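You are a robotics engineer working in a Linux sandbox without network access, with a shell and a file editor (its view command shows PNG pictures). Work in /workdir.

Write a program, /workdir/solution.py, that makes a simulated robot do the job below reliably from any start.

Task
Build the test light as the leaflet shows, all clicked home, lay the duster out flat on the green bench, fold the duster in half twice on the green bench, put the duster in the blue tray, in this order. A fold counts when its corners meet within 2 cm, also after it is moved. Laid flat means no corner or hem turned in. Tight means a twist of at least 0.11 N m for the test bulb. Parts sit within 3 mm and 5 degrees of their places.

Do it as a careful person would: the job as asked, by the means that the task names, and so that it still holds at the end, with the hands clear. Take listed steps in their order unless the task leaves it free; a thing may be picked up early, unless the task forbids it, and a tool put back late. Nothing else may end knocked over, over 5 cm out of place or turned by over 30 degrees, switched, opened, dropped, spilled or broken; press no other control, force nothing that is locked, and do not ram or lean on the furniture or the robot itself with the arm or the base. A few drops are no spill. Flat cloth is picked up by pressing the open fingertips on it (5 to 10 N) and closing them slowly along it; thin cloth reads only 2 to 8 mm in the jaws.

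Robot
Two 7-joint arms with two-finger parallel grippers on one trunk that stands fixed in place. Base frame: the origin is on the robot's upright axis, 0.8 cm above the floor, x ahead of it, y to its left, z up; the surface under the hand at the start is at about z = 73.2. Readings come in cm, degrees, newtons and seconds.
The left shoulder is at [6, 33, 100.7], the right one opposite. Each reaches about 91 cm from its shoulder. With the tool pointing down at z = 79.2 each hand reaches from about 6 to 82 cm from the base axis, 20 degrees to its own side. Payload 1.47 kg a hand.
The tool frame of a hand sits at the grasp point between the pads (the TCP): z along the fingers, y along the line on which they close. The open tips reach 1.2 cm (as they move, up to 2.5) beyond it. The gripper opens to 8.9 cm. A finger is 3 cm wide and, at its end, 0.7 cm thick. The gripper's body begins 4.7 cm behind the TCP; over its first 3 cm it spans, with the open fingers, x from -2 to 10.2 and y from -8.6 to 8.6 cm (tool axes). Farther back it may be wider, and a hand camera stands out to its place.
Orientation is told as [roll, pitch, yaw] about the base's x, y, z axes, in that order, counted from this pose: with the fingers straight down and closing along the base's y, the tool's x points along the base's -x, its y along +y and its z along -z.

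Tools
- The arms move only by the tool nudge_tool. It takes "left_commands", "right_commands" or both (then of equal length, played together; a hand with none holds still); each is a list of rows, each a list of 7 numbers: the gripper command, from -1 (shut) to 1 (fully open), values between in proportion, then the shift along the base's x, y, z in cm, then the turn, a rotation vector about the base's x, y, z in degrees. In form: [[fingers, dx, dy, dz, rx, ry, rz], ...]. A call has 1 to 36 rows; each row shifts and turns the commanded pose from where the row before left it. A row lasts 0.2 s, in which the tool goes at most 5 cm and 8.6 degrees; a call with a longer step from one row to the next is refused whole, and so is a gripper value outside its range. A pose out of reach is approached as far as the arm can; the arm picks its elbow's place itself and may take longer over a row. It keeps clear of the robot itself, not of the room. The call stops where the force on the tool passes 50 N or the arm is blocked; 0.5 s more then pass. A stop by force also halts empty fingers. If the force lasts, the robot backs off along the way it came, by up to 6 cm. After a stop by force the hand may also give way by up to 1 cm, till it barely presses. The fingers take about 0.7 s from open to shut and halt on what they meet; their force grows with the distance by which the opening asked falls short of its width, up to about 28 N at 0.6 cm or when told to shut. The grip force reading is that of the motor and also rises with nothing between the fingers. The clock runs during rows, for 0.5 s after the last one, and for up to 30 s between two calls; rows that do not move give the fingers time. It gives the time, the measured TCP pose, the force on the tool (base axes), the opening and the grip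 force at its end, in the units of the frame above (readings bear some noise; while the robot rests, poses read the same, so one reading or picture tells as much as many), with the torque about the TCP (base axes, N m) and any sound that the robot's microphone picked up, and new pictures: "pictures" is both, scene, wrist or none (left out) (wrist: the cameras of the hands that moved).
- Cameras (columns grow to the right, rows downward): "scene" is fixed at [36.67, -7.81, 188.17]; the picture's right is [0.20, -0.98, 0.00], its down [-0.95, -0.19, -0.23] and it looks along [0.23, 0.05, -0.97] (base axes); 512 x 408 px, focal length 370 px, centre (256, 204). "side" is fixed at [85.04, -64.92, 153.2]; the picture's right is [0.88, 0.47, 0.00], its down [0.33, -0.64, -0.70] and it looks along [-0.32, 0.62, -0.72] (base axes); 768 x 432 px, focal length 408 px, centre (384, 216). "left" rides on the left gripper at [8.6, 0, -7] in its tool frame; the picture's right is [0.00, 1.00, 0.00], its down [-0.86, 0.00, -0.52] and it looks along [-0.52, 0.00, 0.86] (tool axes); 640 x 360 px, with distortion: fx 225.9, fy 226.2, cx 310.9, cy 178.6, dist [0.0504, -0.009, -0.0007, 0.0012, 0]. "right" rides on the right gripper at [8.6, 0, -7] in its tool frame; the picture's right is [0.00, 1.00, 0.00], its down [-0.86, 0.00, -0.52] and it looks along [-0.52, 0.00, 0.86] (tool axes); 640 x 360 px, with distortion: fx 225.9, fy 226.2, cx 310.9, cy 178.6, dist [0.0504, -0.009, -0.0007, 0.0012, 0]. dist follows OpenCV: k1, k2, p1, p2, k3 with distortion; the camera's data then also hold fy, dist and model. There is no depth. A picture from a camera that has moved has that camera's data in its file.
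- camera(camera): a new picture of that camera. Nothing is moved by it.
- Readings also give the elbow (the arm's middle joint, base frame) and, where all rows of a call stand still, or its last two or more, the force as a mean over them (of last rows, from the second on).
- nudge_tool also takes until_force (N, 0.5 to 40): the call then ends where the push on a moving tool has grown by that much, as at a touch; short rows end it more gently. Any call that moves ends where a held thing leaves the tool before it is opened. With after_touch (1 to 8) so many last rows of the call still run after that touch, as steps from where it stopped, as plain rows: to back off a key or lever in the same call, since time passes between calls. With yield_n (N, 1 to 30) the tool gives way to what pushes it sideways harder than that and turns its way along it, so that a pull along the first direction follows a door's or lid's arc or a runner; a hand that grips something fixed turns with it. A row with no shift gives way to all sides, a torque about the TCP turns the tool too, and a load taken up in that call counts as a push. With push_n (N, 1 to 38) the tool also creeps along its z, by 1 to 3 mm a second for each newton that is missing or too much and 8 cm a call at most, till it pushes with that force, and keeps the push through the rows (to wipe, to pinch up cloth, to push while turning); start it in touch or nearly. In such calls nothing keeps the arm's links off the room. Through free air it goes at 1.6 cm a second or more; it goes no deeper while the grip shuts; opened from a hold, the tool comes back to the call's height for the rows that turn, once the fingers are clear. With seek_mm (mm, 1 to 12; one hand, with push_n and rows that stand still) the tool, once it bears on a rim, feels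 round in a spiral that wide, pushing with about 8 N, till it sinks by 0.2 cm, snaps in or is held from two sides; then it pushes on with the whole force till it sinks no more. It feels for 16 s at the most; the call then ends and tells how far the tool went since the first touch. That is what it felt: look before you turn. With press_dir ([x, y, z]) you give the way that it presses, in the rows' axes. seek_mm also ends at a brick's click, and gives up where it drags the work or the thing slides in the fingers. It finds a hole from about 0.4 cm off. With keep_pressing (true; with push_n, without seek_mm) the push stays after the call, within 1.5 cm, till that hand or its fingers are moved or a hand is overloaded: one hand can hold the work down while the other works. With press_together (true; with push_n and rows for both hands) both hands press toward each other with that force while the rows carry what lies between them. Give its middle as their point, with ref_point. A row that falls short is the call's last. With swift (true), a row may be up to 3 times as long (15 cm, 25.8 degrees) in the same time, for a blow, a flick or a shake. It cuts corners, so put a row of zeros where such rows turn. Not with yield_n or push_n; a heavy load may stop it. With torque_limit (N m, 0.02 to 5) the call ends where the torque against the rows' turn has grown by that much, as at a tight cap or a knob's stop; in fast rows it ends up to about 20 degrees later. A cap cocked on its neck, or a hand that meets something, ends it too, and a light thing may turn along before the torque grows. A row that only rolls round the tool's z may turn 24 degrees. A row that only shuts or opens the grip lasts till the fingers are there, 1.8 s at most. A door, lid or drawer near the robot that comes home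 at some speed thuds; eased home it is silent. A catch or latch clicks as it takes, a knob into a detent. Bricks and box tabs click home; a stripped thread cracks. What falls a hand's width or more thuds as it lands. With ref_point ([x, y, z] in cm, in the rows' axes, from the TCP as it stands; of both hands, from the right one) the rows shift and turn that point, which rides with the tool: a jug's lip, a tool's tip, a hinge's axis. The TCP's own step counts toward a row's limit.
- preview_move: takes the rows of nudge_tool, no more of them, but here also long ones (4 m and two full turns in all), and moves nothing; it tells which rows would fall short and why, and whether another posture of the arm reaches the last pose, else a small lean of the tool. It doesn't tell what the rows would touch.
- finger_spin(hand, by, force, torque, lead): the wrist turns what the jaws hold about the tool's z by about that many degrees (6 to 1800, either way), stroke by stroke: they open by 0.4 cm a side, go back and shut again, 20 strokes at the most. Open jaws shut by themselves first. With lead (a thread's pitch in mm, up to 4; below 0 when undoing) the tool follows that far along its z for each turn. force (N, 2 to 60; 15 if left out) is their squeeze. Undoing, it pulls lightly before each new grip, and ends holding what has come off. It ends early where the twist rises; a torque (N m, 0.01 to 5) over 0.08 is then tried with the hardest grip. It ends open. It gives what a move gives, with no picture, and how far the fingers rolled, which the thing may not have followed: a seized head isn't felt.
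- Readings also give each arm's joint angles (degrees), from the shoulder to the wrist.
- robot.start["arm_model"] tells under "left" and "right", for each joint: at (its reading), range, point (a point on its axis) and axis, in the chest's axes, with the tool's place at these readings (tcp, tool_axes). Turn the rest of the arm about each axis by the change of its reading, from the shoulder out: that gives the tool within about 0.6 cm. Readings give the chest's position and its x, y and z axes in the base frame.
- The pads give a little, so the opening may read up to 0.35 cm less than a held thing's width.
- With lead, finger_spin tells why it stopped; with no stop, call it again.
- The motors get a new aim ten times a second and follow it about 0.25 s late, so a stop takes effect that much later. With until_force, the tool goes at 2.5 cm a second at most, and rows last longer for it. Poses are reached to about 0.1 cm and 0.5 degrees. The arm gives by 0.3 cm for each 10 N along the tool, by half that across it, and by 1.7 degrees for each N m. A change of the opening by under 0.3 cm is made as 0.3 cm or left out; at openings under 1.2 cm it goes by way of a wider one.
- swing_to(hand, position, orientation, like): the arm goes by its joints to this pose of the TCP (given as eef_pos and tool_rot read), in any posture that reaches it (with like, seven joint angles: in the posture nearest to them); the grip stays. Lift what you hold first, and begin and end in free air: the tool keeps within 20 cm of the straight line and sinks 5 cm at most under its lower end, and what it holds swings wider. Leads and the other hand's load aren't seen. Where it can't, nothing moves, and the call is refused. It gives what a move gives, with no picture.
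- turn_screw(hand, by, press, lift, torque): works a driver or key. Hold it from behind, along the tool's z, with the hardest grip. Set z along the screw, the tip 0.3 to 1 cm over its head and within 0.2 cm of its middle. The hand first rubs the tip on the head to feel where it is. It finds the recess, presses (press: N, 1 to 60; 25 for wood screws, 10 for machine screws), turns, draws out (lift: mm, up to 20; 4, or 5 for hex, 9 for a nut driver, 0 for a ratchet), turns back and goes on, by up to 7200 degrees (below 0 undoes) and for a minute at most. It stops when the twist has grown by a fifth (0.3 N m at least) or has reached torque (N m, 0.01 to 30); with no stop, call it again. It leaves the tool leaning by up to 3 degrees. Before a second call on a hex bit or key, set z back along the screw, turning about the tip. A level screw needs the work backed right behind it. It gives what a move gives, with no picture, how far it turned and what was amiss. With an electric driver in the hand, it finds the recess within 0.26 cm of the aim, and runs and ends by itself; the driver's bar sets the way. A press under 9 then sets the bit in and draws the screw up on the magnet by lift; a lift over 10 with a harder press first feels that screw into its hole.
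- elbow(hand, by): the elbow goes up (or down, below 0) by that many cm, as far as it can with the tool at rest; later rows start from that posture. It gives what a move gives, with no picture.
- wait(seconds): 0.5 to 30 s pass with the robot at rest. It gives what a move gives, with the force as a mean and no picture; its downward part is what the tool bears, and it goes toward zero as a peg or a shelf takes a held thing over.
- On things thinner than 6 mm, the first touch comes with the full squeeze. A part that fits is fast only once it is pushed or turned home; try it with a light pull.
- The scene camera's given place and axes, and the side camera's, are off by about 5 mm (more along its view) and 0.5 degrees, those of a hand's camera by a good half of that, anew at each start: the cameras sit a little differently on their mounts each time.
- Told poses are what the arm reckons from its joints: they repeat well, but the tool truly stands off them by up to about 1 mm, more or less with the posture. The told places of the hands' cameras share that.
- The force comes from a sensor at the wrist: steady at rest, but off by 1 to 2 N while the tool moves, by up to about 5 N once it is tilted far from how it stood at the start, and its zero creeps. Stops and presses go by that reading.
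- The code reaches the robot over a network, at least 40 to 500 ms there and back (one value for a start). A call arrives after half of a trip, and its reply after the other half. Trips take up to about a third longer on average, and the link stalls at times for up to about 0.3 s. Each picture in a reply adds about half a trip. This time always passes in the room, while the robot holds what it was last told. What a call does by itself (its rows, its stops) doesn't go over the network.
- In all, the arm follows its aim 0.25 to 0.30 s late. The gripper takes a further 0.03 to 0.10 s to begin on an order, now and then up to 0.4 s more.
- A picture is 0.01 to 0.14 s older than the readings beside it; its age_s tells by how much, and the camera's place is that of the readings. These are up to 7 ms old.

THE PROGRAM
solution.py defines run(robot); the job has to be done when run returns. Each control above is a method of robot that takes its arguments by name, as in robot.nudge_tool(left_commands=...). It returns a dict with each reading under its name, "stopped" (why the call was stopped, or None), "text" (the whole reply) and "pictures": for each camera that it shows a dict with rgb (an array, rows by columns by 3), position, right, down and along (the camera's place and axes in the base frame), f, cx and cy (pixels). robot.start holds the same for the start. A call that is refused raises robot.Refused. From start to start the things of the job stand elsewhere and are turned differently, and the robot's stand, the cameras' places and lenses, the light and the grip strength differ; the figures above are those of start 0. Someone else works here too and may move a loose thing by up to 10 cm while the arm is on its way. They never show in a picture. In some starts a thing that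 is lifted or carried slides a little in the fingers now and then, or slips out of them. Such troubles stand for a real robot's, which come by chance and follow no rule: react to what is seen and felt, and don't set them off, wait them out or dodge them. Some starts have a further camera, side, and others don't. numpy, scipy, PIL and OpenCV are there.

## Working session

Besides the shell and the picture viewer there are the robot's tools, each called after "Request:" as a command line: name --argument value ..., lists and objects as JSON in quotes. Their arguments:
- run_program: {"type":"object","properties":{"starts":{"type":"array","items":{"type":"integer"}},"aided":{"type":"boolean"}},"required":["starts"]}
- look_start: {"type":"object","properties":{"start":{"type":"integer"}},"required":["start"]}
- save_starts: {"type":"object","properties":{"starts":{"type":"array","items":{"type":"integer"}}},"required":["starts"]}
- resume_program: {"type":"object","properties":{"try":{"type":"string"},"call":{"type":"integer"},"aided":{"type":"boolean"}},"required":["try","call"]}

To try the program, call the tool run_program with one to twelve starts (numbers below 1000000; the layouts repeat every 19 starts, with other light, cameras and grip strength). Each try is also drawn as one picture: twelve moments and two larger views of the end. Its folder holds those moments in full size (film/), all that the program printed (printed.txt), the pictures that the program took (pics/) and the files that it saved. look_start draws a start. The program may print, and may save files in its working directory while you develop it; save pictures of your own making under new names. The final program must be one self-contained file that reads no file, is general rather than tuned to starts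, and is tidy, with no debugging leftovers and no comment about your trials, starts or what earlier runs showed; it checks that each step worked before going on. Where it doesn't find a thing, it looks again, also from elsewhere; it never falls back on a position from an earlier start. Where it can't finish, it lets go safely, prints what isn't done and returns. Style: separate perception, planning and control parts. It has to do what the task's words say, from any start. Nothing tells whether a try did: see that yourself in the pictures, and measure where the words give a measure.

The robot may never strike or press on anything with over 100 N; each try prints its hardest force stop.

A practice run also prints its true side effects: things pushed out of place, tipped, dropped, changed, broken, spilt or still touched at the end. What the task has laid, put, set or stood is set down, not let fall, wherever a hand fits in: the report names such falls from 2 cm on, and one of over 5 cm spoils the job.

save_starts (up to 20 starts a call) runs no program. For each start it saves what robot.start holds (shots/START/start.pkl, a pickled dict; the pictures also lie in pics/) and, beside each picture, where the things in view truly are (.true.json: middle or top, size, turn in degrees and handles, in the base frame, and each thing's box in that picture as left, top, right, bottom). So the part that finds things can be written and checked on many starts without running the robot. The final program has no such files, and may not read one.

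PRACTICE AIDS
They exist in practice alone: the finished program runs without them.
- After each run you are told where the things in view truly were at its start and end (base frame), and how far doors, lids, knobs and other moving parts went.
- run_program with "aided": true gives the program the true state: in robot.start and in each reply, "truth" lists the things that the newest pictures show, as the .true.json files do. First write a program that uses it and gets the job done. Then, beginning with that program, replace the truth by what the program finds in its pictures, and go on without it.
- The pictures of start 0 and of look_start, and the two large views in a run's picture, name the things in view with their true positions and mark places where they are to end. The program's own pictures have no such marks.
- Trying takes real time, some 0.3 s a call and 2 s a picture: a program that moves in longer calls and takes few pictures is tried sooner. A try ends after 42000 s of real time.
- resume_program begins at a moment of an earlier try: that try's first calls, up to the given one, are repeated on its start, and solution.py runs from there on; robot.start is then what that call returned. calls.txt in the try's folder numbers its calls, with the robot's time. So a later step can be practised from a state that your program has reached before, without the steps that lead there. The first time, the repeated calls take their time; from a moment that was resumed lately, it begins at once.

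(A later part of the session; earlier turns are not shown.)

```bash
cd /workdir && cat src/45_space.py src/60_hand.py src/70_cell.py
```

```text
class Space:
    """The obstacles on the bench and the wall beside it, and ways for a hand among them."""

    def __init__(self, points, wall):
        self.points, self.wall = points.astype(np.float32), wall
        self.tree = cKDTree(points)

    def clearance(self, poses, opening, load=None):
        """Distance of the gripper and its load (points in the tool frame) from the obstacles, up to 3 cm."""
        boxes = gripper_boxes(opening).astype(np.float32)
        middles, halves = boxes.mean(1)[:, None], np.diff(boxes, axis=1) / 2
        bulk = np.concatenate([box(*corners) * [1, side, 1] for corners in boxes[2:] for side in (1, -1)])
        gaps = []
        for pose in poses:
            outline = apply(pose, bulk)
            gap = min(3.0, 3 * outline[:, 2].min(), self.wall - 1 - outline[:, 1].max())
            local = (self.points - pose[:3, 3].astype(np.float32)) @ pose[:3, :3].astype(np.float32)
            local[:, 1] = np.abs(local[:, 1])
            local = local[(local[:, 2] < 5.5) & (local[:, 1] < 11.5) & (np.abs(local[:, 0] - 3) < 12)]
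            beyond = np.abs(local - middles) - halves
            gap = (length(np.maximum(beyond, 0)) + np.minimum(beyond.max(-1), 0)).min(initial=gap)
            if load is not None:
                carried = apply(pose, load)
                gap = min(gap, carried[:, 2].min(), self.tree.query(carried, distance_upper_bound=3)[0].min())
            gaps.append(gap)
        return np.array(gaps)

    def elbow_room(self, hand, joints):
        """How far the arm's middle joints keep from the wall."""
        return self.wall - apply(inverse(hand.frame), hand.arm.chain(joints)[1][:, 2:6])[..., 1].max(1)

    def strain(self, hand, poses):
        """A cost for holding each pose: it grows near the arm's limits and is infinite beyond them."""
        joints, reached = hand.arm.solve(hand.frame @ np.asarray(poses))
        spare = np.minimum(joints - hand.arm.low, hand.arm.high - joints)
        spare[:, 3] = np.minimum(joints[:, 3] - 33, 179 - joints[:, 3])
        cost = np.sum(np.maximum(30 - spare, 0) ** 2, 1) / 300
        return np.where(reached & (spare[:, 3] > 6) & (self.elbow_room(hand, joints) > 12.5), cost, np.inf)

    def cheapest(self, options, costs, opening, margin, roomy, lowest):
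        """Index and cost of the cheapest option (a list of poses) that is clear of everything; a narrow gap costs more."""
        choice = None
        for index in np.argsort(costs):
            if costs[index] < lowest:
                gap = self.clearance(options[index], opening).min()
                cost = costs[index] + 3 * max(roomy - gap, 0)
                if gap >= margin and cost < lowest:
                    choice, lowest = index, cost
        return choice, lowest

    def best(self, hand, options, costs, opening, margin, roomy=1.0, lowest=np.inf):
        """Index and cost of the cheapest option that the hand reaches clear of everything."""
        options, costs = np.asarray(options), np.asarray(costs, float)
        order, choice = np.argsort(costs), None
        for first in range(0, len(order), 40):
            batch = order[first:first + 40]
            batch = batch[costs[batch] < lowest]
            if not len(batch):
                break
            strains = self.strain(hand, options[batch].reshape(-1, 4, 4)).reshape(len(batch), -1).max(1)
            index, lowest = self.cheapest(options[batch], costs[batch] + strains, opening, margin, roomy, lowest)
            choice = choice if index is None else batch[index]
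        return choice, lowest

    def passable(self, hand, postures, opening, margin, load=None):
        """Whether the hand keeps clear of the obstacles, and the elbow of the wall, in all the postures."""
        if postures is None:
            return False
        room, poses = self.elbow_room(hand, postures), inverse(hand.frame) @ hand.arm.chain(postures)[0]
        return room.min() > min(12, room[0] - 0.3) and self.clearance(poses, opening, load).min() >= margin

    def ways_up(self, hand, pose, joints, opening, load):
        """Poses in free air that the hand gets to from `pose` in a straight line, each with its usual posture."""
        margin = min(1.0, self.clearance([pose], opening, load)[0] - 0.25)
        inward, ways = at_height(-heading(hand.outward(pose[:3, 3])), 0), []
        slants = [0 * inward, 0.3 * inward, -0.3 * inward, (0, -0.4, 0), 0.8 * inward]
        for rise in [0] + [level - pose[2, 3] for level in (9, 12, 15, 19, 23, 28) if level > pose[2, 3] + 1]:
            tops = np.array([shifted(pose, rise * (UP + slant)) for slant in slants])
            for top in tops[self.clearance(tops, opening, load) > 2]:
                postures = hand.arm.follow(joints, hand.frame @ np.array(hand.way(pose, top, 1.5)))
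                if self.passable(hand, postures, opening, margin, load):
                    ways.append((top, postures[-1]))
                    break
        return ways

    def can_swing(self, hand, start, end, load):
        """Whether the way by the joints is clear between two stops, each a pose with its posture."""
        count = int(np.abs(start[1] - end[1]).max() / 7 + length((start[0] - end[0])[:3, 3]) / 3) + 2
        return self.passable(hand, np.linspace(start[1], end[1], count), hand.opening, 2, load)

    def detours(self, hand, goal):
        """Stops in the free air nearer to the shoulder, halfway round to the goal."""
        outwards = np.array([hand.outward(pose[:3, 3]) for pose in (hand.aim, goal)])
        roll = wrap([azimuth_and_lean(pose)[0] for pose in (hand.aim, goal)] - outwards).mean()
        poses = np.array([pose_of(at_height(hand.shoulder[:2] + heading(outward) * reach, 22), attitude(outward + roll))
                          for reach in (48, 40) for outward in (outwards.mean(), *outwards)])
        return [(pose, posture) for pose, posture, reached in zip(poses, *hand.arm.solve(hand.frame @ poses)) if reached]

    def route(self, hand, goal, opening, load, direct):
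        """The stops of the lowest clear way to the goal: straight up to the first, swings to the others, and down."""
        usual, final = hand.arm.solve(hand.frame @ np.array([hand.aim, goal]))[0]
        ups = (self.ways_up(hand, hand.aim, hand.read("joint angles"), hand.opening, load)
               or self.ways_up(hand, hand.aim, usual, hand.opening, load))
        downs = self.ways_up(hand, goal, final, opening, load)
        for stops in sorted(itertools.product(ups, downs), key=lambda stops: sum(pose[2, 3] for pose, _ in stops)):
            if direct and self.can_swing(hand, *stops, load):
                return stops
        for detour in self.detours(hand, goal):
            up, down = (next((end for end in ends if self.can_swing(hand, end, detour, load)), None) for ends in (ups, downs))
            if up and down:
                return up, detour, down
        raise Mishap("there is no clear way for the hand")

    def parking(self, hand):
        """A pose in which the hand is out of the other one's way."""
        poses = np.array([pose_of(at_height(hand.shoulder[:2] + heading(angle) * reach, 25), attitude(angle))
                          for angle in range(-45, 46, 5) for reach in (38, 45)])
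        costs = np.abs(poses[:, 1, 3] - (50 if hand.side == "left" else -42)) / 5 + np.maximum(poses[:, 0, 3] + 12, 0) / 8
        choice, _ = self.best(hand, poses[:, None], costs, FULL_OPENING, 2.5)
        if choice is None:
            raise Mishap("there is no room to park the hand")
        return poses[choice]

    def hides(self, eyes, target):
        """Whether an obstacle stands between each eye and the target."""
        lines = target + unit(eyes - target)[:, None] * np.arange(1.5, 14, 0.5)[:, None]
        return self.tree.query(lines, distance_upper_bound=1)[0].min(1) < 0.9

    def viewpoint(self, hand, points, distance, direction=UP, roll=None):
        """A tool pose from which the camera sees the points, from about that distance and direction."""
        target = np.mean(points, 0)
        outward, camera = hand.outward(target), hand.camera_model()
        unhidden = cv2.erode(camera.unhidden, np.ones((15, 15), np.uint8))
        sights = unit([(x, y, 1) for x in (0, -0.4, 0.4) for y in (-0.2, -0.42, 0.03)]) @ hand.mount[:3, :3].T
        present = wrap(azimuth_and_lean(hand.aim)[0] - outward)
        poses, costs = [], []
        for azimuth in range(-140, 141, 20):
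            side, away = heading(outward + azimuth), heading(outward)
            turning = abs(azimuth - present) / 150 if roll is None else abs(azimuth - roll) / 25
            for lean, sight, far in itertools.product((0 * side, 18 * side, 35 * side, -15 * side, 20 * away, 38 * away),
                                                      sights, (1, 1.25)):
                rotation = attitude(outward + azimuth, lean)
                ray = rotation @ sight
                poses.append(pose_of(target - ray * distance * far - rotation @ hand.mount[:3, 3], rotation))
                costs.append(turning + length(lean) / 70 + 12 * length(ray + unit(direction)) ** 2 + 5 * (far - 1)
                             + abs(sight[1]))
        poses, costs = np.array(poses), np.array(costs)
        seen = camera.sample(unhidden, (np.asarray(points) - poses[:, None, :3, 3]) @ poses[:, :3, :3]).mean(1)
        costs += 3 * self.hides((poses @ hand.mount)[:, :3, 3], target) + 40 * (1 - seen)
        costs[poses[:, 2, 3] < 6] = np.inf
        choice, _ = self.best(hand, poses[:, None], costs, FULL_OPENING, 1.5)
        if choice is None:
            raise Mishap("the hand's camera can't be brought there")
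        return poses[choice]


# ======================================================================================
# Control
# ======================================================================================


class Link:
    """The connection to the robot; it keeps the newest readings and the sounds of catches."""

    def __init__(self, robot):
        self.robot, self.reading, self.sounds = robot, robot.start, []

    def call(self, name, **arguments):
        try:
            reply = getattr(self.robot, name)(**arguments)
        except self.robot.Refused as refusal:
            raise Refusal(f"{name} was refused: {refusal}") from None
        if "left_eef_pos" in reply:
            self.reading = reply
        heard = " ".join(line for line in reply["text"].splitlines() if line.startswith("heard"))
        self.sounds += re.findall("snap|pop", heard.replace("click", "snap"))
        return reply


class Team:
    """One hand, or both in step. Stations and rows are lists with an entry for each hand."""

    def __init__(self, *hands):
        self.hands, self.link = hands, hands[0].link

    def play(self, rows, push=0, **options):
        """Plays the rows, pressing down with that push, and tells why they were stopped, if they were."""
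        if push:
            options.update(push_n=push, press_dir=[0, 0, -1])
        for first in range(0, len(rows), 36):
            commands = {f"{hand.side}_commands": list(own) for hand, own in zip(self.hands, zip(*rows[first:first + 36]))}
            stop = self.link.call("nudge_tool", **commands, **options)["stopped"]
            for hand in self.hands if stop or push else ():
                hand.commanded = None
            if stop:
                return stop
        return ""

    def move(self, *stations, opening=None, step=4.5, **options):
        """Sets the opening, then moves straight through the stations. An unasked stop is a mishap.

        The move goes on if a held thing seems to be lost, since that is also felt when the fingertips leave a surface.
        """
        for _ in range(4):
            path = [[hand.aim for hand in self.hands]] * (1 + any(opening not in (None, hand.asked) for hand in self.hands))
            for station in stations:
                legs = list(zip(self.hands, path[-1], station))
                count = max(len(hand.way(start, end, step)) for hand, start, end in legs)
                path += zip(*(hand.way(start, end, step, count) for hand, start, end in legs))
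            for hand, end in zip(self.hands, path[-1]):
                hand.commanded = hand.frame @ end
            stop = self.play([[hand.row(start, end, opening) for hand, start, end in zip(self.hands, *pair)]
                              for pair in zip(path, path[1:])], **options)
            if "left the tool" not in stop:
                break
            misses = length(np.array(path)[..., :3, 3] - [hand.pose[:3, 3] for hand in self.hands]).sum(1)
            stations = path[np.argmin(misses[:-1]) + 1:]
        if stop and not ("until_force" in options and "asked" in stop):
            raise Mishap(stop)
        return stop

    def fingers(self, *openings, **options):
        """Drives the fingers through the openings, a row each."""
        return self.play([[hand.row(np.eye(4), np.eye(4), opening) for hand in self.hands] for opening in openings], **options)


class Hand:
    """Moves one hand and takes pictures with its camera, all in the work frame."""

    def __init__(self, link, side):
        self.link, self.side = link, side
        self.arm = Arm(link.robot.start, side)
        self.frame = np.eye(4)
        self.asked = FULL_OPENING
        self.told_mount = inverse(self.pose) @ View.told_pose(link.robot.start["pictures"][side])
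        self.mount = self.told_mount
        self.commanded, self.is_calibrated = None, False
        self.force_zero = self.torque_zero = np.zeros(3)

    def read(self, name):
        return np.array(self.link.reading[f"{self.side}_{name}"])

    @property
    def pose(self):
        rotation = Rotation.from_euler("xyz", self.read("tool_rot"), degrees=True).as_matrix() @ TOOL_DOWN
        return inverse(self.frame) @ pose_of(self.read("eef_pos"), rotation)

    @property
    def aim(self):
        """The pose that the next row starts from."""
        if self.commanded is not None and length(self.commanded[:3, 3] - self.read("eef_pos")) < 0.25:
            return inverse(self.frame) @ self.commanded
        return self.pose

    @property
    def opening(self):
        return float(self.read("gripper_width"))

    @property
    def shoulder(self):
        return apply(inverse(self.frame), self.arm.shoulder)

    def outward(self, point):
        return bearing(np.asarray(point)[..., :2] - self.shoulder[:2])

    def way(self, start, end, step, least=1):
        """Poses from start to end, turning the wrist the way round that keeps it off its stops."""
        ends = []
        for pose in (start, end):
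            (azimuth, lean), middle = azimuth_and_lean(pose), self.outward(pose[:3, 3])
            ends.append(np.r_[pose[:3, 3], middle + wrap(azimuth - middle), lean])
        change = ends[1] - ends[0]
        count = int(np.ceil(max(least, length(change[:3]) / step, (abs(change[3]) + length(change[4:])) / 8.4)))
        return [pose_of(s[:3], attitude(s[3], s[4:])) for s in np.linspace(*ends, count + 1)[1:]]

    def row(self, start, end, opening=None):
        """One row of a move, in the robot's axes."""
        if opening is not None:
            self.asked = opening
        shift = self.frame[:3, :3] @ (end[:3, 3] - start[:3, 3])
        twist = self.frame[:3, :3] @ turn_vector(end[:3, :3] @ start[:3, :3].T)
        return [float(v) for v in (np.clip(2 * self.asked / FULL_OPENING - 1, -1, 1), *shift, *twist)]

    def move(self, *stations, **options):
        return Team(self).move(*([station] for station in stations), **options)

    def fingers(self, *openings, **options):
        return Team(self).fingers(*openings, **options)

    def glide(self, poses, openings, step):
        """Moves straight through the poses, while the fingers pass smoothly through an opening for each."""
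        path, widths = [self.aim], [self.asked]
        for pose, opening in zip(poses, openings):
            leg = self.way(path[-1], pose, step, max(abs(opening - widths[-1]) / 1.3, 1))
            path, widths = path + leg, widths + list(np.linspace(widths[-1], opening, len(leg) + 1)[1:])
        self.commanded = self.frame @ path[-1]
        stop = Team(self).play([[self.row(*leg)] for leg in zip(path, path[1:], widths[1:])])
        if stop or length((self.pose - path[-1])[:3, 3]) > 1:
            raise Mishap(stop or "the arm falls short")

    def nudge(self, shift=(0, 0, 0), twist=(0, 0, 0), count=1, **options):
        """Shifts and turns the commanded pose by so much in all, in `count` rows."""
        step = pose_of(np.divide(shift, count), turn(np.divide(twist, count)))
        if self.commanded is not None:
            before = inverse(self.frame) @ self.commanded
            self.commanded = self.frame @ pose_of(before[:3, 3] + shift, turn(twist) @ before[:3, :3])
        return Team(self).play([[self.row(np.eye(4), step)]] * count, **options)

    def swing(self, pose, posture):
        """Goes to the pose by the joints."""
        target, self.commanded = self.frame @ pose, None
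        angles = Rotation.from_matrix(target[:3, :3] @ TOOL_DOWN).as_euler("xyz", degrees=True)
        reply = self.link.call("swing_to", hand=self.side, position=target[:3, 3].tolist(),
                               orientation=angles.tolist(), like=posture.tolist())
        if reply["stopped"]:
            raise Mishap(reply["stopped"])
        self.commanded = target

    def travel(self, space, goal, opening=None, load=None):
        """Goes to the goal by a way that is clear of the obstacles, and arrives with that opening."""
        try:
            self.follow(space, space.route(self, goal, opening or self.opening, load, direct=True), load)
        except Refusal:
            self.follow(space, space.route(self, goal, opening or self.opening, load, direct=False), load)
        if not np.allclose(self.aim, goal) or opening not in (None, self.asked):
            self.move(goal, opening=opening, step=2.5)

    def follow(self, space, stops, load):
        """Goes up to the first stop and swings on to the others, or goes there straight if the swing is refused."""
        if not np.allclose(stops[0][0], self.aim):
            self.move(stops[0][0], step=3)
        for pose, posture in stops[1:]:
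            try:
                self.swing(pose, posture)
            except Refusal:
                straight = self.arm.follow(self.read("joint angles"), self.frame @ np.array(self.way(self.aim, pose, 2)))
                if not space.passable(self, straight, self.opening, 1.2, load):
                    raise
                self.move(pose)
                if length((self.pose - pose)[:3, 3]) > 1:
                    raise

    def rest(self):
        """Lets the arm settle in free air, and takes the force felt there as zero."""
        self.link.call("wait", seconds=0.5)
        self.force_zero, self.torque_zero = self.read("wrist_force"), self.read("ft_torque")

    @property
    def force(self):
        return (self.read("wrist_force") - self.force_zero) @ self.frame[:3, :3]

    @property
    def twist(self):
        """The torque that resists a clockwise turn."""
        return (self.read("ft_torque") - self.torque_zero)[2]

    def touch(self, pose, beyond, doubt=np.inf, force=3.0, step=0.2):
        """Goes down slowly to the pose and a little beyond, and tells how far above the pose something was touched.

        The force reading wavers in motion, so a touch more than `doubt` above the pose counts only if it repeats.
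        """
        before = np.inf
        while True:
            self.move(raised(pose, -beyond), step=step, until_force=force)
            height = self.pose[2, 3] - pose[2, 3]
            if height < doubt or height > before - 0.1:
                return height
            before = height

    def bear(self, force, until=lambda: False):
        """Pushes straight down with that force, in steps that allow for the arm's give."""
        for _ in range(12):
            felt = self.force
            if until() or abs(force - felt[2]) < 2 and length(felt[:2]) < 2.5:
                return
            arm = self.pose[:3, 3] - self.shoulder
            give = (length(arm[:2]) * UP - arm[2] * unit(arm * [1, 1, 0])) * length(arm[:2]) / ARM_STIFFNESS
            change = np.clip(force - felt[2], -18, 9 if felt[2] < 16 else 4)
            self.nudge(at_height(felt / 30, 0) - give * change, count=3)

    def let_go(self):
        """Sets down whatever the hand may hold, opens it a little and lifts it clear."""
        if self.asked == 0 and self.opening > 0.12:
            self.rest()
            self.touch(raised(self.pose, -self.pose[2, 3]), 0, doubt=0, step=0.5)
            self.fingers(*[self.opening + 1.3] * 2)
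        if self.pose[2, 3] < 13:
            self.move(raised(self.pose, 3), step=1)

    def camera_model(self):
        """The hand's camera in the tool frame, with the fingers open."""
        return View(self.link.robot.start["pictures"][self.side], self.mount, np.eye(4), FULL_OPENING)

    def view(self):
        picture = self.link.call("camera", camera=self.side)["pictures"][self.side]
        tool = inverse(self.frame) @ View.told_pose(picture) @ inverse(self.told_mount)
        return View(picture, tool @ self.mount, tool, self.opening)


class Workcell:
    """Both hands at the bench, with what they have seen of it. One hand works while the other is parked."""

    def __init__(self, link):
        self.link = link
        self.left, self.right = self.hands = Hand(link, "left"), Hand(link, "right")
        self.scene, self.parked = None, []

    def other(self, hand):
        return self.right if hand is self.left else self.left

    def rounds(self, count):
        """Counts the rounds of a step, as long as there is time for the job."""
        for number in range(count):
            if self.link.reading["clock"] > TIME_LIMIT:
                raise Failure("the job takes too long")
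            yield number

    def find_bench(self):
        """Finds the board roughly, which sets the work frame, and parks both hands."""
        for shift in ((0, 0, 0), (-6, 0, 4), (14, 0, 0)):
            for hand in self.hands if any(shift) else ():
                hand.move(shifted(hand.aim, shift))
            picture = self.link.call("camera", camera="scene")["pictures"]["scene"]
            views = [hand.view() for hand in self.hands] + [View(picture, View.told_pose(picture))]
            frame, share = find_board(views, (15, -65), (100, 65), USUAL_BENCH_HEIGHT + np.arange(-3, 4), range(-45, 46, 3), 0.5)
            if share > 0.45:
                break
        else:
            raise Failure("the test light's board is nowhere to be seen")
        for hand, view in zip(self.hands, views):
            hand.frame, view.tool = frame, inverse(frame) @ view.tool
        for view in views:
            view.pose = inverse(frame) @ view.pose
        self.scene = Scene(views)
        for hand in (self.right, self.left):
            self.park(hand)

    def park(self, hand):
        if hand not in self.parked:
            space = self.scene.space()
            hand.travel(space, space.parking(hand))
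            self.parked.append(hand)

    def use(self, hand):
        """Gets the other hand out of the way and this one ready."""
        self.park(self.other(hand))
        self.parked = [self.other(hand)]
        for attempt in range(3):
            if not hand.is_calibrated:
                try:
                    self.calibrate(hand, attempt)
                except Mishap as mishap:
                    print(f"Finding the board with the {hand.side} hand: {mishap}")
        if not hand.is_calibrated:
            raise Failure("the board can't be measured")
        return hand

    def look(self, hand, points, distance, direction=UP, roll=None):
        """A view of the points through the hand's camera."""
        space = self.scene.space()
        hand.travel(space, space.viewpoint(hand, points, distance, direction, roll), FULL_OPENING)
        hand.rest()
        return hand.view()

    def calibrate(self, hand, attempt):
        """Measures the board's place for this hand, and its camera's mount, from two far and five near views."""
        top, outward = BOARD[1::2], hand.outward((0, 0)) + 50 * attempt
        views = [self.look(hand, top * [2, 1.5, 1], 29, roll=-40 + 30 * attempt)]
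        board, share = find_board(views, (-22, -28), (22, 28), [0], range(-8, 9), 0.25)
        if share < 0.35:
            raise Mishap("the board isn't where it seemed to be")
        hand.frame, views[0].tool = hand.frame @ board, inverse(board) @ views[0].tool
        for distance, roll, side, slant in ((28, 40, 180, 0.35), (17, 110, 90, 0.5), (17, 55, 180, 0.5), (17, 0, 0, 0),
                                            (17, -55, -90, 0.5), (17, -110, 180, 0.5)):
            views.append(self.look(hand, top, distance, at_height(heading(outward + side) * slant, 1), roll))
        board, hand.mount = calibrate(views, hand.told_mount)
        hand.frame, hand.is_calibrated = hand.frame @ board, True
        if not self.other(hand).is_calibrated:
            self.other(hand).frame = hand.frame

    def survey(self, hand, wide=False):
        """Looks the bench over for the loose parts and the clutter."""
        xs, ys = ((-13, 3, 18), (-26, -4, 18, 38)) if wide else ((-11, 12), (-9, 15))
        patches = [slab(20, 30, 0, 1) + (x, y, 0) for row, x in enumerate(xs) for y in ys[::1 - 2 * (row % 2)]]
        views = []
        for patch in patches:
            try:
                views.append(self.look(hand, patch, 27))
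            except Mishap as mishap:
                print(f"Looking the bench over: {mishap}")
        if not views:
            raise Mishap("the bench can't be looked over")
        self.scene.update(views, (-30, ys[0] - 17), (xs[-1] + 12, ys[-1] + 17))
```

```bash
cd /workdir && cat dev/trace.py dev/x1.py dev/v.py dev/w1.py dev/w2.py; cat dev/hooks.py; cat build.sh cl.sh lg.sh f0.sh; cat dev/fold0.py
```

```text
import traceback
def after(cls,name,fn):
    f=getattr(cls,name)
    def g(self,*a,**k):
        x=f(self,*a,**k)
        try: fn(self,x,*a,**k)
        except Exception as e: log('traceerr',name,repr(e))
        return x
    setattr(cls,name,g)
def tr(p,h):
    t=TRUTH.get(TN[p])
    return '' if t is None else 'true %s t%d'%(apply(inverse(h.frame),t['centre']),t['tilt'])
def ps(p,P): return '%s t%.0f y%.0f'%(p.middle(P),tilt_of(P),bearing(-P[:3,2]) if abs(P[2,2])<.9 else bearing(P[:3,0]))
TAG=['init']
_print=print
def print(*a,**k):
    _print(*a,**k)
    if 'file' not in k: log('PRINT #%d'%_N[0],*a)
after(Hand,'view',lambda h,v:keep(v,TAG[0],frame=h.frame,side=h.side))
after(Link,'call',lambda L,r,*a,**k:heard(r) and log('   #%d'%_N[0],heard(r)))
after(Workcell,'calibrate',lambda c,x,h,a:log('cal #%d'%_N[0],h.side,(inverse(true_frame(shot_truth(start_id()%19)))@h.frame)[:3,3],(inverse(h.told_mount)@h.mount)[:3,3]))
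after(Workcell,'survey',lambda c,x,h,w=False:log('survey #%d v%d'%(_N[0],_V[0]),w,[(p.name[-4:],*p.middle(P)[:2].round().astype(int).tolist()) for p,P in c.scene.poses.items() if p not in c.scene.fitted]))
after(Builder,'inspect',lambda b,x,p:log('inspect #%d v%d'%(_N[0],_V[0]),p.name[-6:],x,ps(p,b.scene.poses[p]),tr(p,b.hand)))
after(TransferPlanner,'step',lambda s,t,h:log(' plan',s.hand.side,t and '%.0f>%.0f w%.1f o%.1f grip%s to %s'%(180-tilt_of(t.start@t.grip),180-tilt_of(t.goal@t.grip),t.width,t.opening,t.grip[:3,3],t.goal[:2,3].round(1))))
after(Builder,'take',lambda b,x,p,t:log(' took #%d'%_N[0],b.hand.opening))
_sd=Builder.set_down
def sd(b,p,place,seat):
    TAG[0]='held'; b.hand.view(); TAG[0]=p.name[-4:]; log(' over #%d v%d'%(_N[0],_V[0]),(b.hand.pose-place)[:3,3],tr(p,b.hand)); n=_N[0]; x=_sd(b,p,place,seat); log(' set',x,_N[0]-n,(b.hand.pose-place)[:3,3],b.hand.force); return x
Builder.set_down=sd
after(Builder,'latch_holder',lambda b,x,r:log(' latch #%d'%_N[0],x))
after(Builder,'press_home',lambda b,x,p:log(' pressed #%d'%_N[0],np.array(ZS[-3:])-ZS[-4]))
ZS=[]
after(Hand,'touch',lambda h,x,p,*a,**k:ZS.extend([p[2,3],h.pose[2,3]]))
after(Hand,'bear',lambda h,x,*a,**k:ZS.append(h.pose[2,3]))
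TW=[]
after(Hand,'nudge',lambda h,x,*a,**k:TW.append(h.twist) if 'twist' in k else 'torque_limit' in k and log(' stroke #%d'%_N[0],x[:30]))
after(Builder,'wring',lambda b,x,*a:(log(' wring #%d'%_N[0],x,np.array(TW[-12:])),TW.clear()))
after(Hand,'bear',lambda h,x,f,*a,**k:f>100 and log('  bear #%d'%_N[0],f,h.force,h.pose[:3,3]))
def save_state(c,name,folder=None):
    pickle.dump(dict(hands=[(h.frame,h.mount,h.told_mount,h.is_calibrated,h.asked) for h in c.hands],parked=[h.side for h in c.parked],low=c.scene.low,high=c.scene.high,clutter=c.scene.clutter,poses={KIT.index(p):P for p,P in c.scene.poses.items()},fitted=[KIT.index(p) for p in c.scene.fitted],sounds=c.link.sounds,tray=c.scene.tray,folder=folder,call=_N[0]),open(name+'.state','wb')); folder or log('STATE',name,'#%d'%_N[0],'t%.0f'%c.link.reading['clock'])
def load_state(robot,path):
    fix_start(robot); c=Workcell(Link(robot)); d=pickle.load(open(path,'rb'))
    for h,x in zip(c.hands,d['hands']): h.frame,h.mount,h.told_mount,h.is_calibrated,h.asked=x
    c.parked=[h for h in c.hands if h.side in d['parked']]; S=c.scene=Scene.__new__(Scene); S.low,S.high,S.clutter=d['low'],d['high'],d['clutter']; S.poses={KIT[i]:P for i,P in d['poses'].items()}; S.fitted=[KIT[i] for i in d['fitted']]; c.link.sounds+=d['sounds']; S.tray=d.get('tray'); c.folder=d.get('folder'); return c
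after(Builder,'fit',lambda b,x,p:save_state(b.cell,p.name.split()[-1]))

def corners(F): return apply(inverse(F),TRUTH['duster']['own_corners'])
def gaps(F):
    C=corners(F); return np.sort([length(a-b) for a,b in itertools.combinations(C,2)])
_TOP=[0]; LAST=[None]
after(Hand,'view',lambda h,v:LAST.__setitem__(0,v))
def looked(f,d):
    v=LAST[0]; n=len(f.folds); half=(24,18,12)[n]; c=f.place if n==0 else d.middle; k=128/half; F=f.hand.frame
    im=v.sample(v.rgb,at_height(grid(c-half,c+half-1/k,1/k),f.level()))[::-1,::-1,::-1].copy(); C=corners(F)
    for i,p in enumerate(C): cv2.circle(im,(int((c[1]+half-p[1])*k),int((c[0]+half-p[0])*k)),2,[(0,0,255),(255,0,0),(0,0,0),(255,255,255)][i],1)
    G=gaps(F); tag='%d #%d f%d %.2f'%(start_id(),_N[0],n,[TRUTH['duster']['lies_open'],G[1],G[-1]][n]); cv2.putText(im,tag,(3,250),0,.5,(255,255,255),1); cv2.imwrite('top%02d.png'%_TOP[0],im); _TOP[0]+=1
    more=''
    if n: A=d.axes(f.folds[0]); more='%s %s %s'%(np.diff(d.spans(A[0]))[[0,-1],0].round(1),np.diff(d.spans(A[1]))[[0,-1],0].round(1),np.r_[A@(C[:,:2]-d.middle).T,C.T[2:]].round(1).tolist())
    log('look',tag,'v%d'%_V[0],int(is_folded(d,f.folds)),'a%.2f'%(d.area/DUSTER_SIDE**2*2**n),d.middle.round(1),more,*(['oh%.1f/%.1f'%(f.scene.low[0]-d.ends()[0,0],-22.5-np.sort(C[:,0])[1])] if n and d.ends()[0,0]<-22 else []))
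    save_state(f.cell,'c%d'%_N[0],{k:v for k,v in f.__dict__.items() if k not in('cell','scene','hand','lay')})
after(Folder,'look',looked)
after(Folder,'__init__',lambda f,x,c:log('folder #%d'%_N[0],f.place,f.scene.tray[:2,3],f.scene.low,f.scene.high))

ORDER=[np.arange(4)]; CUR=[None]; SHOT=[lambda f,tag:0]
def rel(f,tag):
    lay=f.lay; c=np.mean([apply(h.pose,[0,0,2.45]) for h in f.cell.hands],0); C=corners(f.hand.frame); a=lay.along
    log(' ',tag,'#%d'%_N[0],'al',*((C-c)[:,:2]@a).round(1),'ac',*((C-c)[:,:2]@[-a[1],a[0]]).round(1),'z',*C[:,2].round(1))
_p=Folder.pinch
def pinch(f,d,lay,*a):
    f.lay=lay; t=_p(f,d,lay,*a); rel(f,'pinch%s%s'%([h.opening for h in t.hands],[int(180.5-tilt_of(p)) for p in lay.stations[0]])); return t
Folder.pinch=pinch
def hemlog(f,x,hs,P,o): rel(f,'hem%s%s'%(x.round(1).tolist(),[h.opening for h in hs])) if len(hs)>1 else log('  end x%.0f'%P[0,0],x.round(1).tolist())
after(Folder,'find_hem',hemlog)
def glided(h,x,P,W,step):
    C=corners(h.frame); p=apply(h.pose,[0,0,2.45])
    if step<1: log('  scoop #%d'%_N[0],h.side,h.opening,'y%.0f'%p[1],'z',*np.sort(C[:,2])[::-1].round(1)[:(C[:,2]>1).sum()]); cv2.imwrite('shot%03d_scoop.png'%_N[0],cv2.resize(h.view().rgb[60:360,110:510,::-1],(267,200),interpolation=cv2.INTER_AREA))
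    if step>1.5: log('  land',h.opening,'lean%d'%(180.5-tilt_of(h.pose)))
after(Hand,'glide',glided)
after(Link,'call',lambda L,r,n,**k:n=='nudge_tool' and 'short' in r['text'] and log('   #%d'%_N[0],'SHORT',extra(r)[:300]))
LIMIT[0]=1300
def shot(f,tag,z=8):
    L=f.cell.link; F=f.hand.frame; c=np.mean([h.pose[:3,3] for h in f.lay.hands],0)-[0,0,z]; ims=[]
    for cam in ('side','left'):
        try: p=L.robot.camera(camera=cam)['pictures'][cam]; _N[0]+=1
        except L.robot.Refused: _N[0]+=1; ims.append(np.zeros((200,200,3),np.uint8)); continue
        v=View(p,inverse(F)@View.told_pose(p)); n=140 if cam=='side' else 330
        ims.append(cv2.resize(cv2.getRectSubPix(v.rgb[...,::-1].copy(),(n,n),tuple(v.project(c)) if cam=='side' else (311,170)),(200,200),interpolation=cv2.INTER_AREA))
    cv2.imwrite('shot%03d_%s.png'%(_N[0],tag),np.hstack(ims))
class Done(Exception): pass
STOP=9
_l=Folder.look
def look(f):
    d=_l(f); G=gaps(f.hand.frame)
    if len(f.folds)>=STOP or f.folds and not is_folded(d,f.folds): raise Done
    return d
Folder.look=look
RESUME=None
def vary(k): pass
def run(robot):
    try:
        vary(start_id())
        if robot.start['clock']>1:
            c=load_state(robot,'/workdir/runs/'+RESUME[start_id()]+'.state'); f=Folder.__new__(Folder); f.cell,f.scene,f.hand=c,c.scene,c.left; f.__dict__.update(c.folder)
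            f.finish()
        else: c=Workcell(Link(robot)); c.find_bench(); c.use(c.right); Folder(c).finish()
    except Done: pass
    except Exception as e: log('EXC',repr(e),[(f.name,f.lineno) for f in traceback.extract_tb(e.__traceback__) if f.name!='g'][-6:])
QUIT=[True]
_lg=Hand.let_go
def lg(h):
    if QUIT[0]: raise Done
    _lg(h)
Hand.let_go=lg
LIMIT[0]=200; RESUME={10:'113_start10/c35'}; STOP=2; SHOTS=(); STEPWISE=1
use_scoop([(-0.8, 5, 28, 8.8), (-0.8, -3.1, 28, 8.8), (OVERHANG - 0.3, -3.1, 28, 8.8), (OVERHANG - 0.3, 0.9, 28, 8.8),
             (3.1, 1.3, 14, 1.3), (3.6, 1.3, 14, 0), (3.7, 1.4, 14, 0)])
RESUME=None; LIMIT[0]=2700
_run=run
def run(robot):
    try:
        if not RESUME: return _run(robot)
        c=load_state(robot,'/workdir/runs/'+RESUME+'.state')
        if c.folder: f=Folder.__new__(Folder); f.cell,f.scene,f.hand=c,c.scene,c.left; f.__dict__.update(c.folder)
        else:
            b=Builder(c)
            for p in KIT:
                if p not in c.scene.fitted: b.fit(p)
            f=Folder(c)
        f.finish()
    except Exception as e: log('EXC',repr(e),[(f.name,f.lineno) for f in traceback.extract_tb(e.__traceback__) if f.name!='g'][-6:])
class Done(Exception): pass
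_l=Folder.look
def look(f):
    d=_l(f)
    if f.folds and not is_folded(d,f.folds): raise Done
    return d
Folder.look=look
LIMIT[0]=3300

# ---------------- dev hooks ----------------
import os,time,json,glob,pickle
np.set_printoptions(precision=2,suppress=True,linewidth=190)
_T0=time.time(); _LOG=open('log.txt','w') if 'runs' in os.getcwd() else None
def log(*a): print('%4.0f'%(time.time()-_T0),*a,file=_LOG,flush=True)
def start_id(): return int(os.getcwd().split('start')[-1].split('_')[0])
def shot_truth(i):
    T={}
    for f in glob.glob(f'/workdir/shots/{i}/pics/*.true.json'):
        for t in json.load(open(f))['things']:
            if t['name']=='blue tray' and 'top' not in t: continue
            T[t['name']]=t
    return T
def true_frame(T):
    b=T['green bench']; return pose_of(b['top'],turn(UP*(b['yaw']+90)))@pose_of([-12.5,18.5,0])
TRUTH={}; _N=[0]; LIMIT=[1500]
_call=Link.call
def _logged(self,name,**kw):
    _N[0]+=1
    if _N[0]==1: LIMIT.append(time.time())
    if time.time()-LIMIT[1]>LIMIT[0]: raise TimeoutError('watchdog')
    try: r=_call(self,name,**kw)
    except Mishap as e: log('   #',_N[0],e); raise
    for t in r.get('truth') or []:
        if t['name']=='blue tray' and 'top' not in t: continue
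        TRUTH[t['name']]=t
    if r.get('stopped') and 'asked' not in r['stopped'] and 'seek_mm' not in kw: log('   #',_N[0],name,'STOPPED',r['stopped'])
    return r
Link.call=_logged
_V=[0]
def keep(v,tag,**extra):
    os.makedirs('v',exist_ok=True)
    d=dict(png=cv2.imencode('.png',v.rgb[...,::-1])[1],f=v.focal[0],fy=v.focal[1],cx=v.centre[0],cy=v.centre[1],dist=v.distortion,pose=v.pose,tool=v.tool,opening=v.opening,truth=dict(TRUTH),call=_N[0],**extra)
    pickle.dump(d,open('v/%03d_%s.pkl'%(_V[0],tag),'wb')); _V[0]+=1
def loadv(f):
    d=pickle.load(open(f,'rb')); d['rgb']=cv2.imdecode(d['png'],1)[...,::-1]; v=View(d,d['pose'],d['tool'],d['opening']); v.d=d; return v
def extra(r): return ' | '.join(l.split('; the commanded')[0] for l in r['text'].split('\n') if not l.startswith(('left_','right_','chest','clock','right joints','left joints','stops so far')))
def fix_start(robot):
    """resume support"""
    d=pickle.load(open(f'/workdir/shots/{start_id()%19}/start.pkl','rb'))
    if 'arm_model' not in robot.start or robot.start.get('clock',1)>0:
        r=robot.wait(seconds=1); r['arm_model']=d['arm_model']
        r['pictures']={c:robot.camera(camera=c)['pictures'][c] for c in('left','right','scene')}
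        robot.start=r
def rig(robot):
    fix_start(robot)
    L=Link(robot); T=shot_truth(start_id()); F=true_frame(T); TRUTH.update(T)
    l,r=Hand(L,'left'),Hand(L,'right'); l.frame=r.frame=F
    for h in (l,r): h.asked=0 if h.read('grasp_force')>8 else h.opening
    for t in robot.start.get('truth') or []:
        if t['name']!='blue tray': TRUTH[t['name']]=t
    return L,l,r,F
def tipp(p,R,w): return pose_of(np.array(p,float)-R[:,2]*tip_reach(w),R)
def heard(r): return ' '.join(l for l in r['text'].split('\n') if l.startswith('heard'))
TN={HOLDER:'bulb holder',RING:'skirt ring',BULB:'test bulb',SWITCH:'switch module',FUSE:'fuse bridge',PROBE:'probe terminal',NEON:'pilot neon'}
#!/bin/bash
cd /workdir
if [ $# -eq 0 ]; then cat src/*.py > solution.py; else cat src/*.py dev/hooks.py "$@" > solution.py; fi
cat src/*.py dev/hooks.py > dev/lib.py
python -m py_compile solution.py
#!/bin/bash
# cloth log digest: cl.sh RUN [pattern]
for d in /workdir/runs/$1*; do echo "== $(basename $d) $(grep ' f0 ' $d/log.txt | awk '{printf "%s ",substr($6,3)} END {print $4}')"; sed -n '/ look /,$p; /pinch #/,$p' $d/log.txt | uniq | grep -v ' f0 ' | grep -E "${2:-.}" | cut -c6-175 | sed "s/  */ /g; s/[][,'()]//g"; done
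for d in /workdir/runs/$1*; do cut -c6-${3:-170} $d/log.txt | sed "s/  */ /g; s/[][,'()]//g" | tail -${2:-14}; done
./build.sh; (python dev/fold0.py 0 1 2 3 4 5 6 7 8 > /tmp/a.txt & python dev/fold0.py 9 10 11 12 13 14 15 16 17 18 > /tmp/b.txt; wait); cat /tmp/a.txt /tmp/b.txt
import sys; sys.path.insert(0,'dev'); from fake import *
def rect(c,a,b,yaw):
    P=grid(c-25,c+25,.125); return Outline(P,np.all(np.abs((P-c)@turn(UP*yaw)[:2,:2])<[a/2,b/2],-1),np.ones(P.shape[:2],bool))
def setup(k):
    R=Fake(k); C=Workcell(Link(R)); F=true_frame(shot_truth(k))
    for h in C.hands: h.frame=F; h.is_calibrated=True; h.view=lambda:None
    S=C.scene=Scene.__new__(Scene); S.low=np.array([-22.5,-60.]); S.high=np.array([47,68.]); S.poses={p:TIGHT_BULB if p is BULB else p.seat for p in KIT}; S.tray=pose_of([-3,55,0])
    S.clutter=skin([slab(4.4,4.4,0,4)+[12.3,5.3,0],np.r_[box((24,-20,0),(34,26,7)),box((31,-20,7),(34,26,27))]],.9)
    return C,S
SQ4=np.array([[(-1,1),(-1,-1)],[(1,1),(1,-1)]])
if __name__=='__main__':
  for k in map(int,sys.argv[1:]):
    C,S=setup(k); sp=S.space(); out=[]; m=np.array([-6,27.])
    for plan,size,angs in ((plan_second_fold,27.2,(90,-90)),(plan_stow,13.6,(90,180))):
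        t=time.time(); p=scooping_place(S,C.hands,plan,size); o=['y%.0f %.0fs'%(p[1],time.time()-t)]
        for dy,yaw in ((0,0),(.7,3),(-.7,-3)):
            c=plan(S,C.hands,p+(0,dy)+np.outer((-size/2,size/2),heading(yaw))); o.append('---' if not c else '%s%+d%s/%d:%.1f'%(c.hand.side[0],np.sign(azimuth_and_lean(c.poses[0])[0]),'' if dy else c.hem.round().astype(int),180.5-tilt_of(c.poses[-2]),c.cost))
        for a in (angs,np.negative(angs)):
            try: o.append('%d'%plan_turn(sp,C.left,m,[(p[0]+4,27),p+(3,0),p],a)[1])
            except Mishap: o.append('NOTURN')
        m=p+(6.8,0); out.append(' '.join(o))
    print('%2d'%k,' | '.join(out),flush=True)
```

```bash
cd /workdir && cat src/28_bench.py | sed -n 1,200p; cat ed.py; cat dev/steps.py; cat dev/fake.py | head -50; cp -r src /tmp/src_nip_backup; mkdir -p old && cp -r src old/src_nip
```

```text
def bench_extent(views):
    """Low and high corner of the part of the bench top that is seen round the board."""
    places = grid((-45, -60), (70, 110), 0.5)
    green = np.max([view.sample(view.colours["green"], at_height(places, 0)) for view in views], 0) > 0.5
    patches, _ = ndimage.label(ndimage.binary_opening(green, iterations=2))
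    top = patches == np.argmax(np.bincount(patches.ravel())[1:]) + 1
    xs, ys = places[top.sum(1) > 16, 0, 0], places[0, top.sum(0) > 16, 1]
    return np.array([xs[0], ys[0]]), np.array([xs[-1], ys[-1]])


def front_edge(views, rough):
    """Where the bench top begins, from those views that can't see the bench's front."""
    places = at_height(grid((rough - 3, -10), (rough + 3, 60), 0.1), 0)
    green = sum(view.sample(view.colours["green"], places) * (view.eye[0] > rough + 1) for view in views).sum(1)
    return places[np.argmax(np.convolve(green, [1, 1, 1, 0, -1, -1, -1], "valid")) + 3, 0, 0] if green.any() else rough


def find_clutter(views, known, low, high, ground=("green",)):
    """Points on whatever stands on the bench besides the known pieces: all space through which no ground is seen."""
    places = grid(np.maximum(low + 1.5, -40), np.minimum(high - 1.5, (34, 90)), 0.6)
    heights = np.r_[np.arange(0.3, CLUTTER_HEIGHT, 0.7), np.arange(CLUTTER_HEIGHT + 1, LEAFLET_HEIGHT, 1.5)]
    layers = []
    for view in views:
        clear = view.outside(known, 3)
        layers.append(np.dstack([sum(view.colours[name] for name in ground), view.unhidden * (1 - clear), view.unhidden * clear]))
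    solid = np.zeros(places.shape[:2] + heights.shape, bool)
    for level, height in enumerate(heights):
        seen = np.max([view.sample(layer, at_height(places, height)) for view, layer in zip(views, layers)], 0) > 0.5
        green, explained, unexplained = np.moveaxis(seen, -1, 0)
        below = solid[..., level - 1] if level else ndimage.binary_opening(~green & (unexplained | ~explained))
        solid[..., level] = below & ~green
    tallest = np.minimum(CLUTTER_EDGE_HEIGHT + 0.3 * ndimage.distance_transform_edt(solid[..., 0]), CLUTTER_HEIGHT)
    solid &= heights < (tallest + LEAFLET_SLOPE * np.maximum(places[..., 0] - low[0] - BACK_ROW, 0))[..., None]
    sides, tops = (solid & ~ndimage.binary_erosion(solid, np.ones(shape)) for shape in ((3, 3, 1), (1, 1, 3)))
    tops[::2], tops[:, ::2], tops[..., 0] = False, False, False
    x, y, z = np.nonzero(sides | tops)
    return at_height(places[x, y], heights[z])


class Scene:
    """What is known of the bench: its extent, the parts' poses and everything else that stands on it."""

    def __init__(self, views):
        self.low, self.high = bench_extent(views)
        self.poses, self.fitted, self.tray = {}, [], None
        self.clutter = find_clutter(views, self.pieces(), self.low, self.high)

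    def pieces(self):
        return [BOARD] + RIM_PIECES + [piece for part, pose in self.poses.items() for piece in part.at(pose)]

    def finder(self, part, views):
        others = [(other.colour, piece) for other, pose in self.poses.items() if other is not part for piece in other.at(pose)]
        alike = RIM_PIECES + [piece for colour, piece in others if colour == part.colour]
        return Finder(part, views, alike, [piece for _, piece in others])

    def update(self, views, low, high):
        """Finds the loose parts within the rectangle anew, each at a place of its own, and then the clutter."""
        self.poses = {part: self.poses[part] for part in self.fitted}
        sightings = []
        for part in (part for part in KIT if part not in self.fitted):
            finder = self.finder(part, views)
            poses = finder.search(np.maximum(low, self.low + 1), high)[:3]
            sightings.append([(part, pose, finder.quality(pose) - 0.45) for pose in poses] + [None])

        def worth(choice):
            found = [sighting for sighting in choice if sighting]
            clash = any(length(a.middle(pose_a) - b.middle(pose_b)) < 0.4 * (a.size[:2].min() + b.size[:2].min())
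                        for (a, pose_a, _), (b, pose_b, _) in itertools.combinations(found, 2))
            return -1 if clash else sum(excess * abs(excess) for _, _, excess in found)

        self.poses.update(sighting[:2] for sighting in max(itertools.product(*sightings), key=worth) if sighting)
        self.clutter = find_clutter(views, self.pieces(), self.low, self.high)

    def update_tray(self, views):
        outline = Outline.find(views, "blue", TRAY_HEIGHT, (self.low[0], 0), self.high + 3)
        middle, sides, yaw = cv2.minAreaRect(outline.points.astype(np.float32)) if outline else (0, 0, 0)
        if np.abs(np.subtract(sides, TRAY_SIDE)).max() > 2:
            raise Mishap("the tray isn't seen")
        self.tray = pose_of(at_height(middle, 0), turn(UP * yaw))

    def update_duster_side(self, views):
        """Finds the tray, the front edge of the bench, and the clutter apart from the duster."""
        self.update_tray(views)
        self.low[0] = front_edge(views, self.low[0])
        self.clutter = find_clutter(views, self.pieces() + [apply(self.tray, TRAY)], self.low, self.high, ("green", "yellow"))

    def space(self, without=(), board=True, more=()):
        things = [apply(pose, part.skin) for part, pose in self.poses.items() if part not in without]
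        things += [] if self.tray is None else [apply(self.tray, TRAY_SKIN)]
        return Space(np.concatenate([self.clutter, *more] + things + [BOARD_SKIN] * board), self.high[1] - 0.5)


def both(h,tag,c):
    L=h.link; p=L.call('camera',camera='side')['pictures']['side']; v=View(p,inverse(h.frame)@View.told_pose(p)); n=int(24*v.focal[0]/length(v.eye-c))
    a=cv2.resize(cv2.getRectSubPix(v.rgb[...,::-1].copy(),(n,n),tuple(v.project(np.array(c,float)))),(200,200),interpolation=cv2.INTER_CUBIC)
    cv2.imwrite('shot%03d_%s.png'%(_N[0],tag),np.hstack([a,cv2.resize(h.view().rgb[20:320,110:510,::-1],(267,200),interpolation=cv2.INTER_AREA)]))
def land(f,carry,offset):
    top=len(Carry.SCOOP)+3; h=carry.hand
    P,W=shifted(carry.poses[top:],at_height(offset,0)),carry.openings[top:]
    for i,(p,w) in enumerate(zip(P,W)):
        h.glide([p],[w],1.3); C=corners(h.frame); log('  st',i,h.pose[:3,3].round(1),C[:,[0,2]].round(1).tolist())
        if i in SHOTS: both(h,'s%d'%i,[*(carry.hem+offset),2])
    STOP2[0]=1
STOP2=[0]; SHOTS=(1,2,3,4,5,6)
Folder.land=land
def big(h,tag): cv2.imwrite('shot%03d_%s.png'%(_N[0],tag),cv2.resize(h.view().rgb[70:290,200:460,::-1],(355,300),interpolation=cv2.INTER_CUBIC))
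_gl=Hand.glide
def gl(h,P,W,step):
    if step>1 or not STEPWISE: return _gl(h,P,W,step)
    big(h,'pre')
    P=list(P); W=list(W); P.insert(2,h.way(P[1],P[2],9,2)[0]); W.insert(2,(W[1]+W[2])/2); P.insert(1,h.way(P[0],P[1],9,2)[0]); W.insert(1,W[0])
    for i,(p,w) in enumerate(zip(P,W)):
        _gl(h,[p],[w],1.001); C=corners(h.frame); log('  sc',i,w,h.opening,C[C[:,0]<-10][:,[0,2]].round(1).tolist()); big(h,'c%d'%i)
Hand.glide=gl; STEPWISE=0
def use_scoop(S):
    global plan_second_fold
    _ps=plan_second_fold
    def plan_second_fold(scene,hands,ends):
        c=_ps(scene,hands,ends)
        if c:
            c.poses[:7]=hem_poses(np.array([scene.low[0]-OVERHANG,ends[0,1],0]),unit(ends[1]-ends[0]),azimuth_and_lean(c.poses[0])[0],S); c.openings[:7]=np.array(S)[:,3]
        return c
import sys; sys.path.insert(0,'dev'); from pv import *
class Fake:
    class Refused(Exception): pass
    def __init__(s,k):
        s.start=pickle.load(open(f'shots/{k}/start.pkl','rb')); s.r=dict(s.start,stopped=None,text=''); s.arm={h:Arm(s.start,h) for h in('left','right')}
    def setq(s,h,q):
        T=s.arm[h].chain(q[None])[0][0]; s.r=dict(s.r); s.r[h+'_joint angles']=q; s.r[h+'_eef_pos']=T[:3,3]; s.r[h+'_tool_rot']=Rotation.from_matrix(T[:3,:3]@TOOL_DOWN).as_euler('xyz',degrees=True)
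    def nudge_tool(s,**k):
        for h in s.arm:
            if h+'_commands' in k:
                q=np.array(s.r[h+'_joint angles']); T=s.arm[h].chain(q[None])[0][0]
                for r in k[h+'_commands']:
                    assert length(r[1:4])<=5 and length(r[4:])<=8.6,r
                    T=pose_of(T[:3,3]+r[1:4],turn(r[4:])@T[:3,:3]); Q,ok=s.arm[h].refine(q[None],T[None],8); q=Q[0]
                    if not ok[0]: print('    !! row infeasible',h,q.round(0))
                s.setq(h,q); s.r[h+'_gripper_width']=(r[0]+1)*4.44
        return s.r
    def swing_to(s,hand,position,orientation,like):
        T=pose_of(position,Rotation.from_euler('xyz',orientation,degrees=True).as_matrix()@TOOL_DOWN); s.setq(hand,s.arm[hand].refine(np.array([like]),T[None],8)[0][0]); return s.r
    def wait(s,seconds): return s.r
def world(k):
    R=Fake(k); L=Link(R); C=Workcell(L); T=shot_truth(k); F=true_frame(T)
    for h in C.hands: h.frame=F; h.is_calibrated=True; h.view=lambda:None
    S=C.scene=Scene.__new__(Scene); S.tray=None; S.low=np.array([-22,-60.]); S.high=np.array([47,68.]); S.fitted=[]
    S.poses={p:true_pose(p,T,F) for p in KIT if TN[p] in T}
    c=apply(inverse(F),T['duster']['corners']); c=c.mean(0)+(c-c.mean(0))*.9; c=np.r_[at_height(c,0),at_height(c.mean(0)+(c-c.mean(0))*.6,6)]
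    S.clutter=skin([np.r_[box((-20,-40,0),(11,-18.5,3.8)),box((-14,-40,0),(5,-24.5,6.6))],box((-13,45,0),(7,65,7)),slab(4.4,4.4,0,4)+[12.3,5.3,0],c,np.r_[box((24,-20,0),(34,26,7)),box((31,-20,7),(34,26,27))]],.9)
    if BULB in S.poses and tilt_of(S.poses[BULB])>40:
        tr=S.space([BULB]).tree; m=BULB.middle(S.poses[BULB]); S.poses[BULB]=max((BULB.resting(m,y,80) for y in range(0,360,5)),key=lambda P:min(np.sort(tr.query(apply(P,BULB.skin))[0])[:20].mean(),1)+np.random.rand()*.02)
    if k in (1,3,4,8,16,17): S.update(calibrated(k)[0][:7],(-30,-26),(24,32))
    return C,T,F
def walk(C,tag):
    B=Builder(C); S=C.scene; out=[]; t0=time.time()
    for h in (C.right,C.left): C.park(h)
    h=C.use(B.main); top=BOARD[1::2]; o=h.outward((0,0))
    for distance, roll, side, slant in ((29,-40,0,0),(28, 40, 180, 0.35), (17, 110, 90, 0.5), (17, 55, 180, 0.5), (17, 0, 0, 0),(17, -55, -90, 0.5), (17, -110, 180, 0.5)): C.look(h, top, distance, at_height(heading(o + side) * slant, 1), roll)
    for x,y in((-11,-9),(-11,15),(12,15),(12,-9)): C.look(h,slab(20, 30, 0, 1) + (x, y, 0),27)
    for p in KIT:
        if p not in S.poses: S.poses[p]=p.seat; continue
        s=p.name.split()[-1][:4]+':'
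        for i in range(6):
            m=p.middle(S.poses[p])
            t=time.time(); h,tr=next(((h,x) for h,x in B.options(p) if x is not None),(None,None)); t=time.time()-t
            if tr is None: s+='STUCK%s '%m.round(1); break
            if not isinstance(tr,Transfer): s+='drag '; S.poses[p]=shifted(S.poses[p],(tr[1]-tr[0])[:3,3]*.6); continue
            B.hand=C.use(h)
            for d in (UP,at_height(S.poses[p][:3,2],1),at_height(-S.poses[p][:3,2],1)): C.look(h,slab(*[p.size.max() + 1] * 2, -1, 1) + m,12.5+p.size.max()*.7,d)
            pick,place=tr.start@tr.grip,tr.goal@tr.grip; h.travel(S.space(),raised(pick,3.5),tr.opening); h.move(pick); h.fingers(tr.width); h.move(raised(pick,3.5))
            h.travel(S.space([p]),raised(place,p.seat_depth*tr.into_seat+1.5),load=apply(inverse(tr.grip),p.skin[::4])); h.move(place); h.fingers(tr.width+.9); h.move(raised(place,3.5)); S.poses[p]=tr.goal
            s+='%s%d>%d%s%s '%(h.side[0],180-tilt_of(pick)+.5,180-tilt_of(place)+.5,'' if tr.into_seat else '@%d,%d'%tuple(tr.goal[:2,3]),'(%.0fs)'%t if t>2 else '')cat: ed.py: No such file or directory
```

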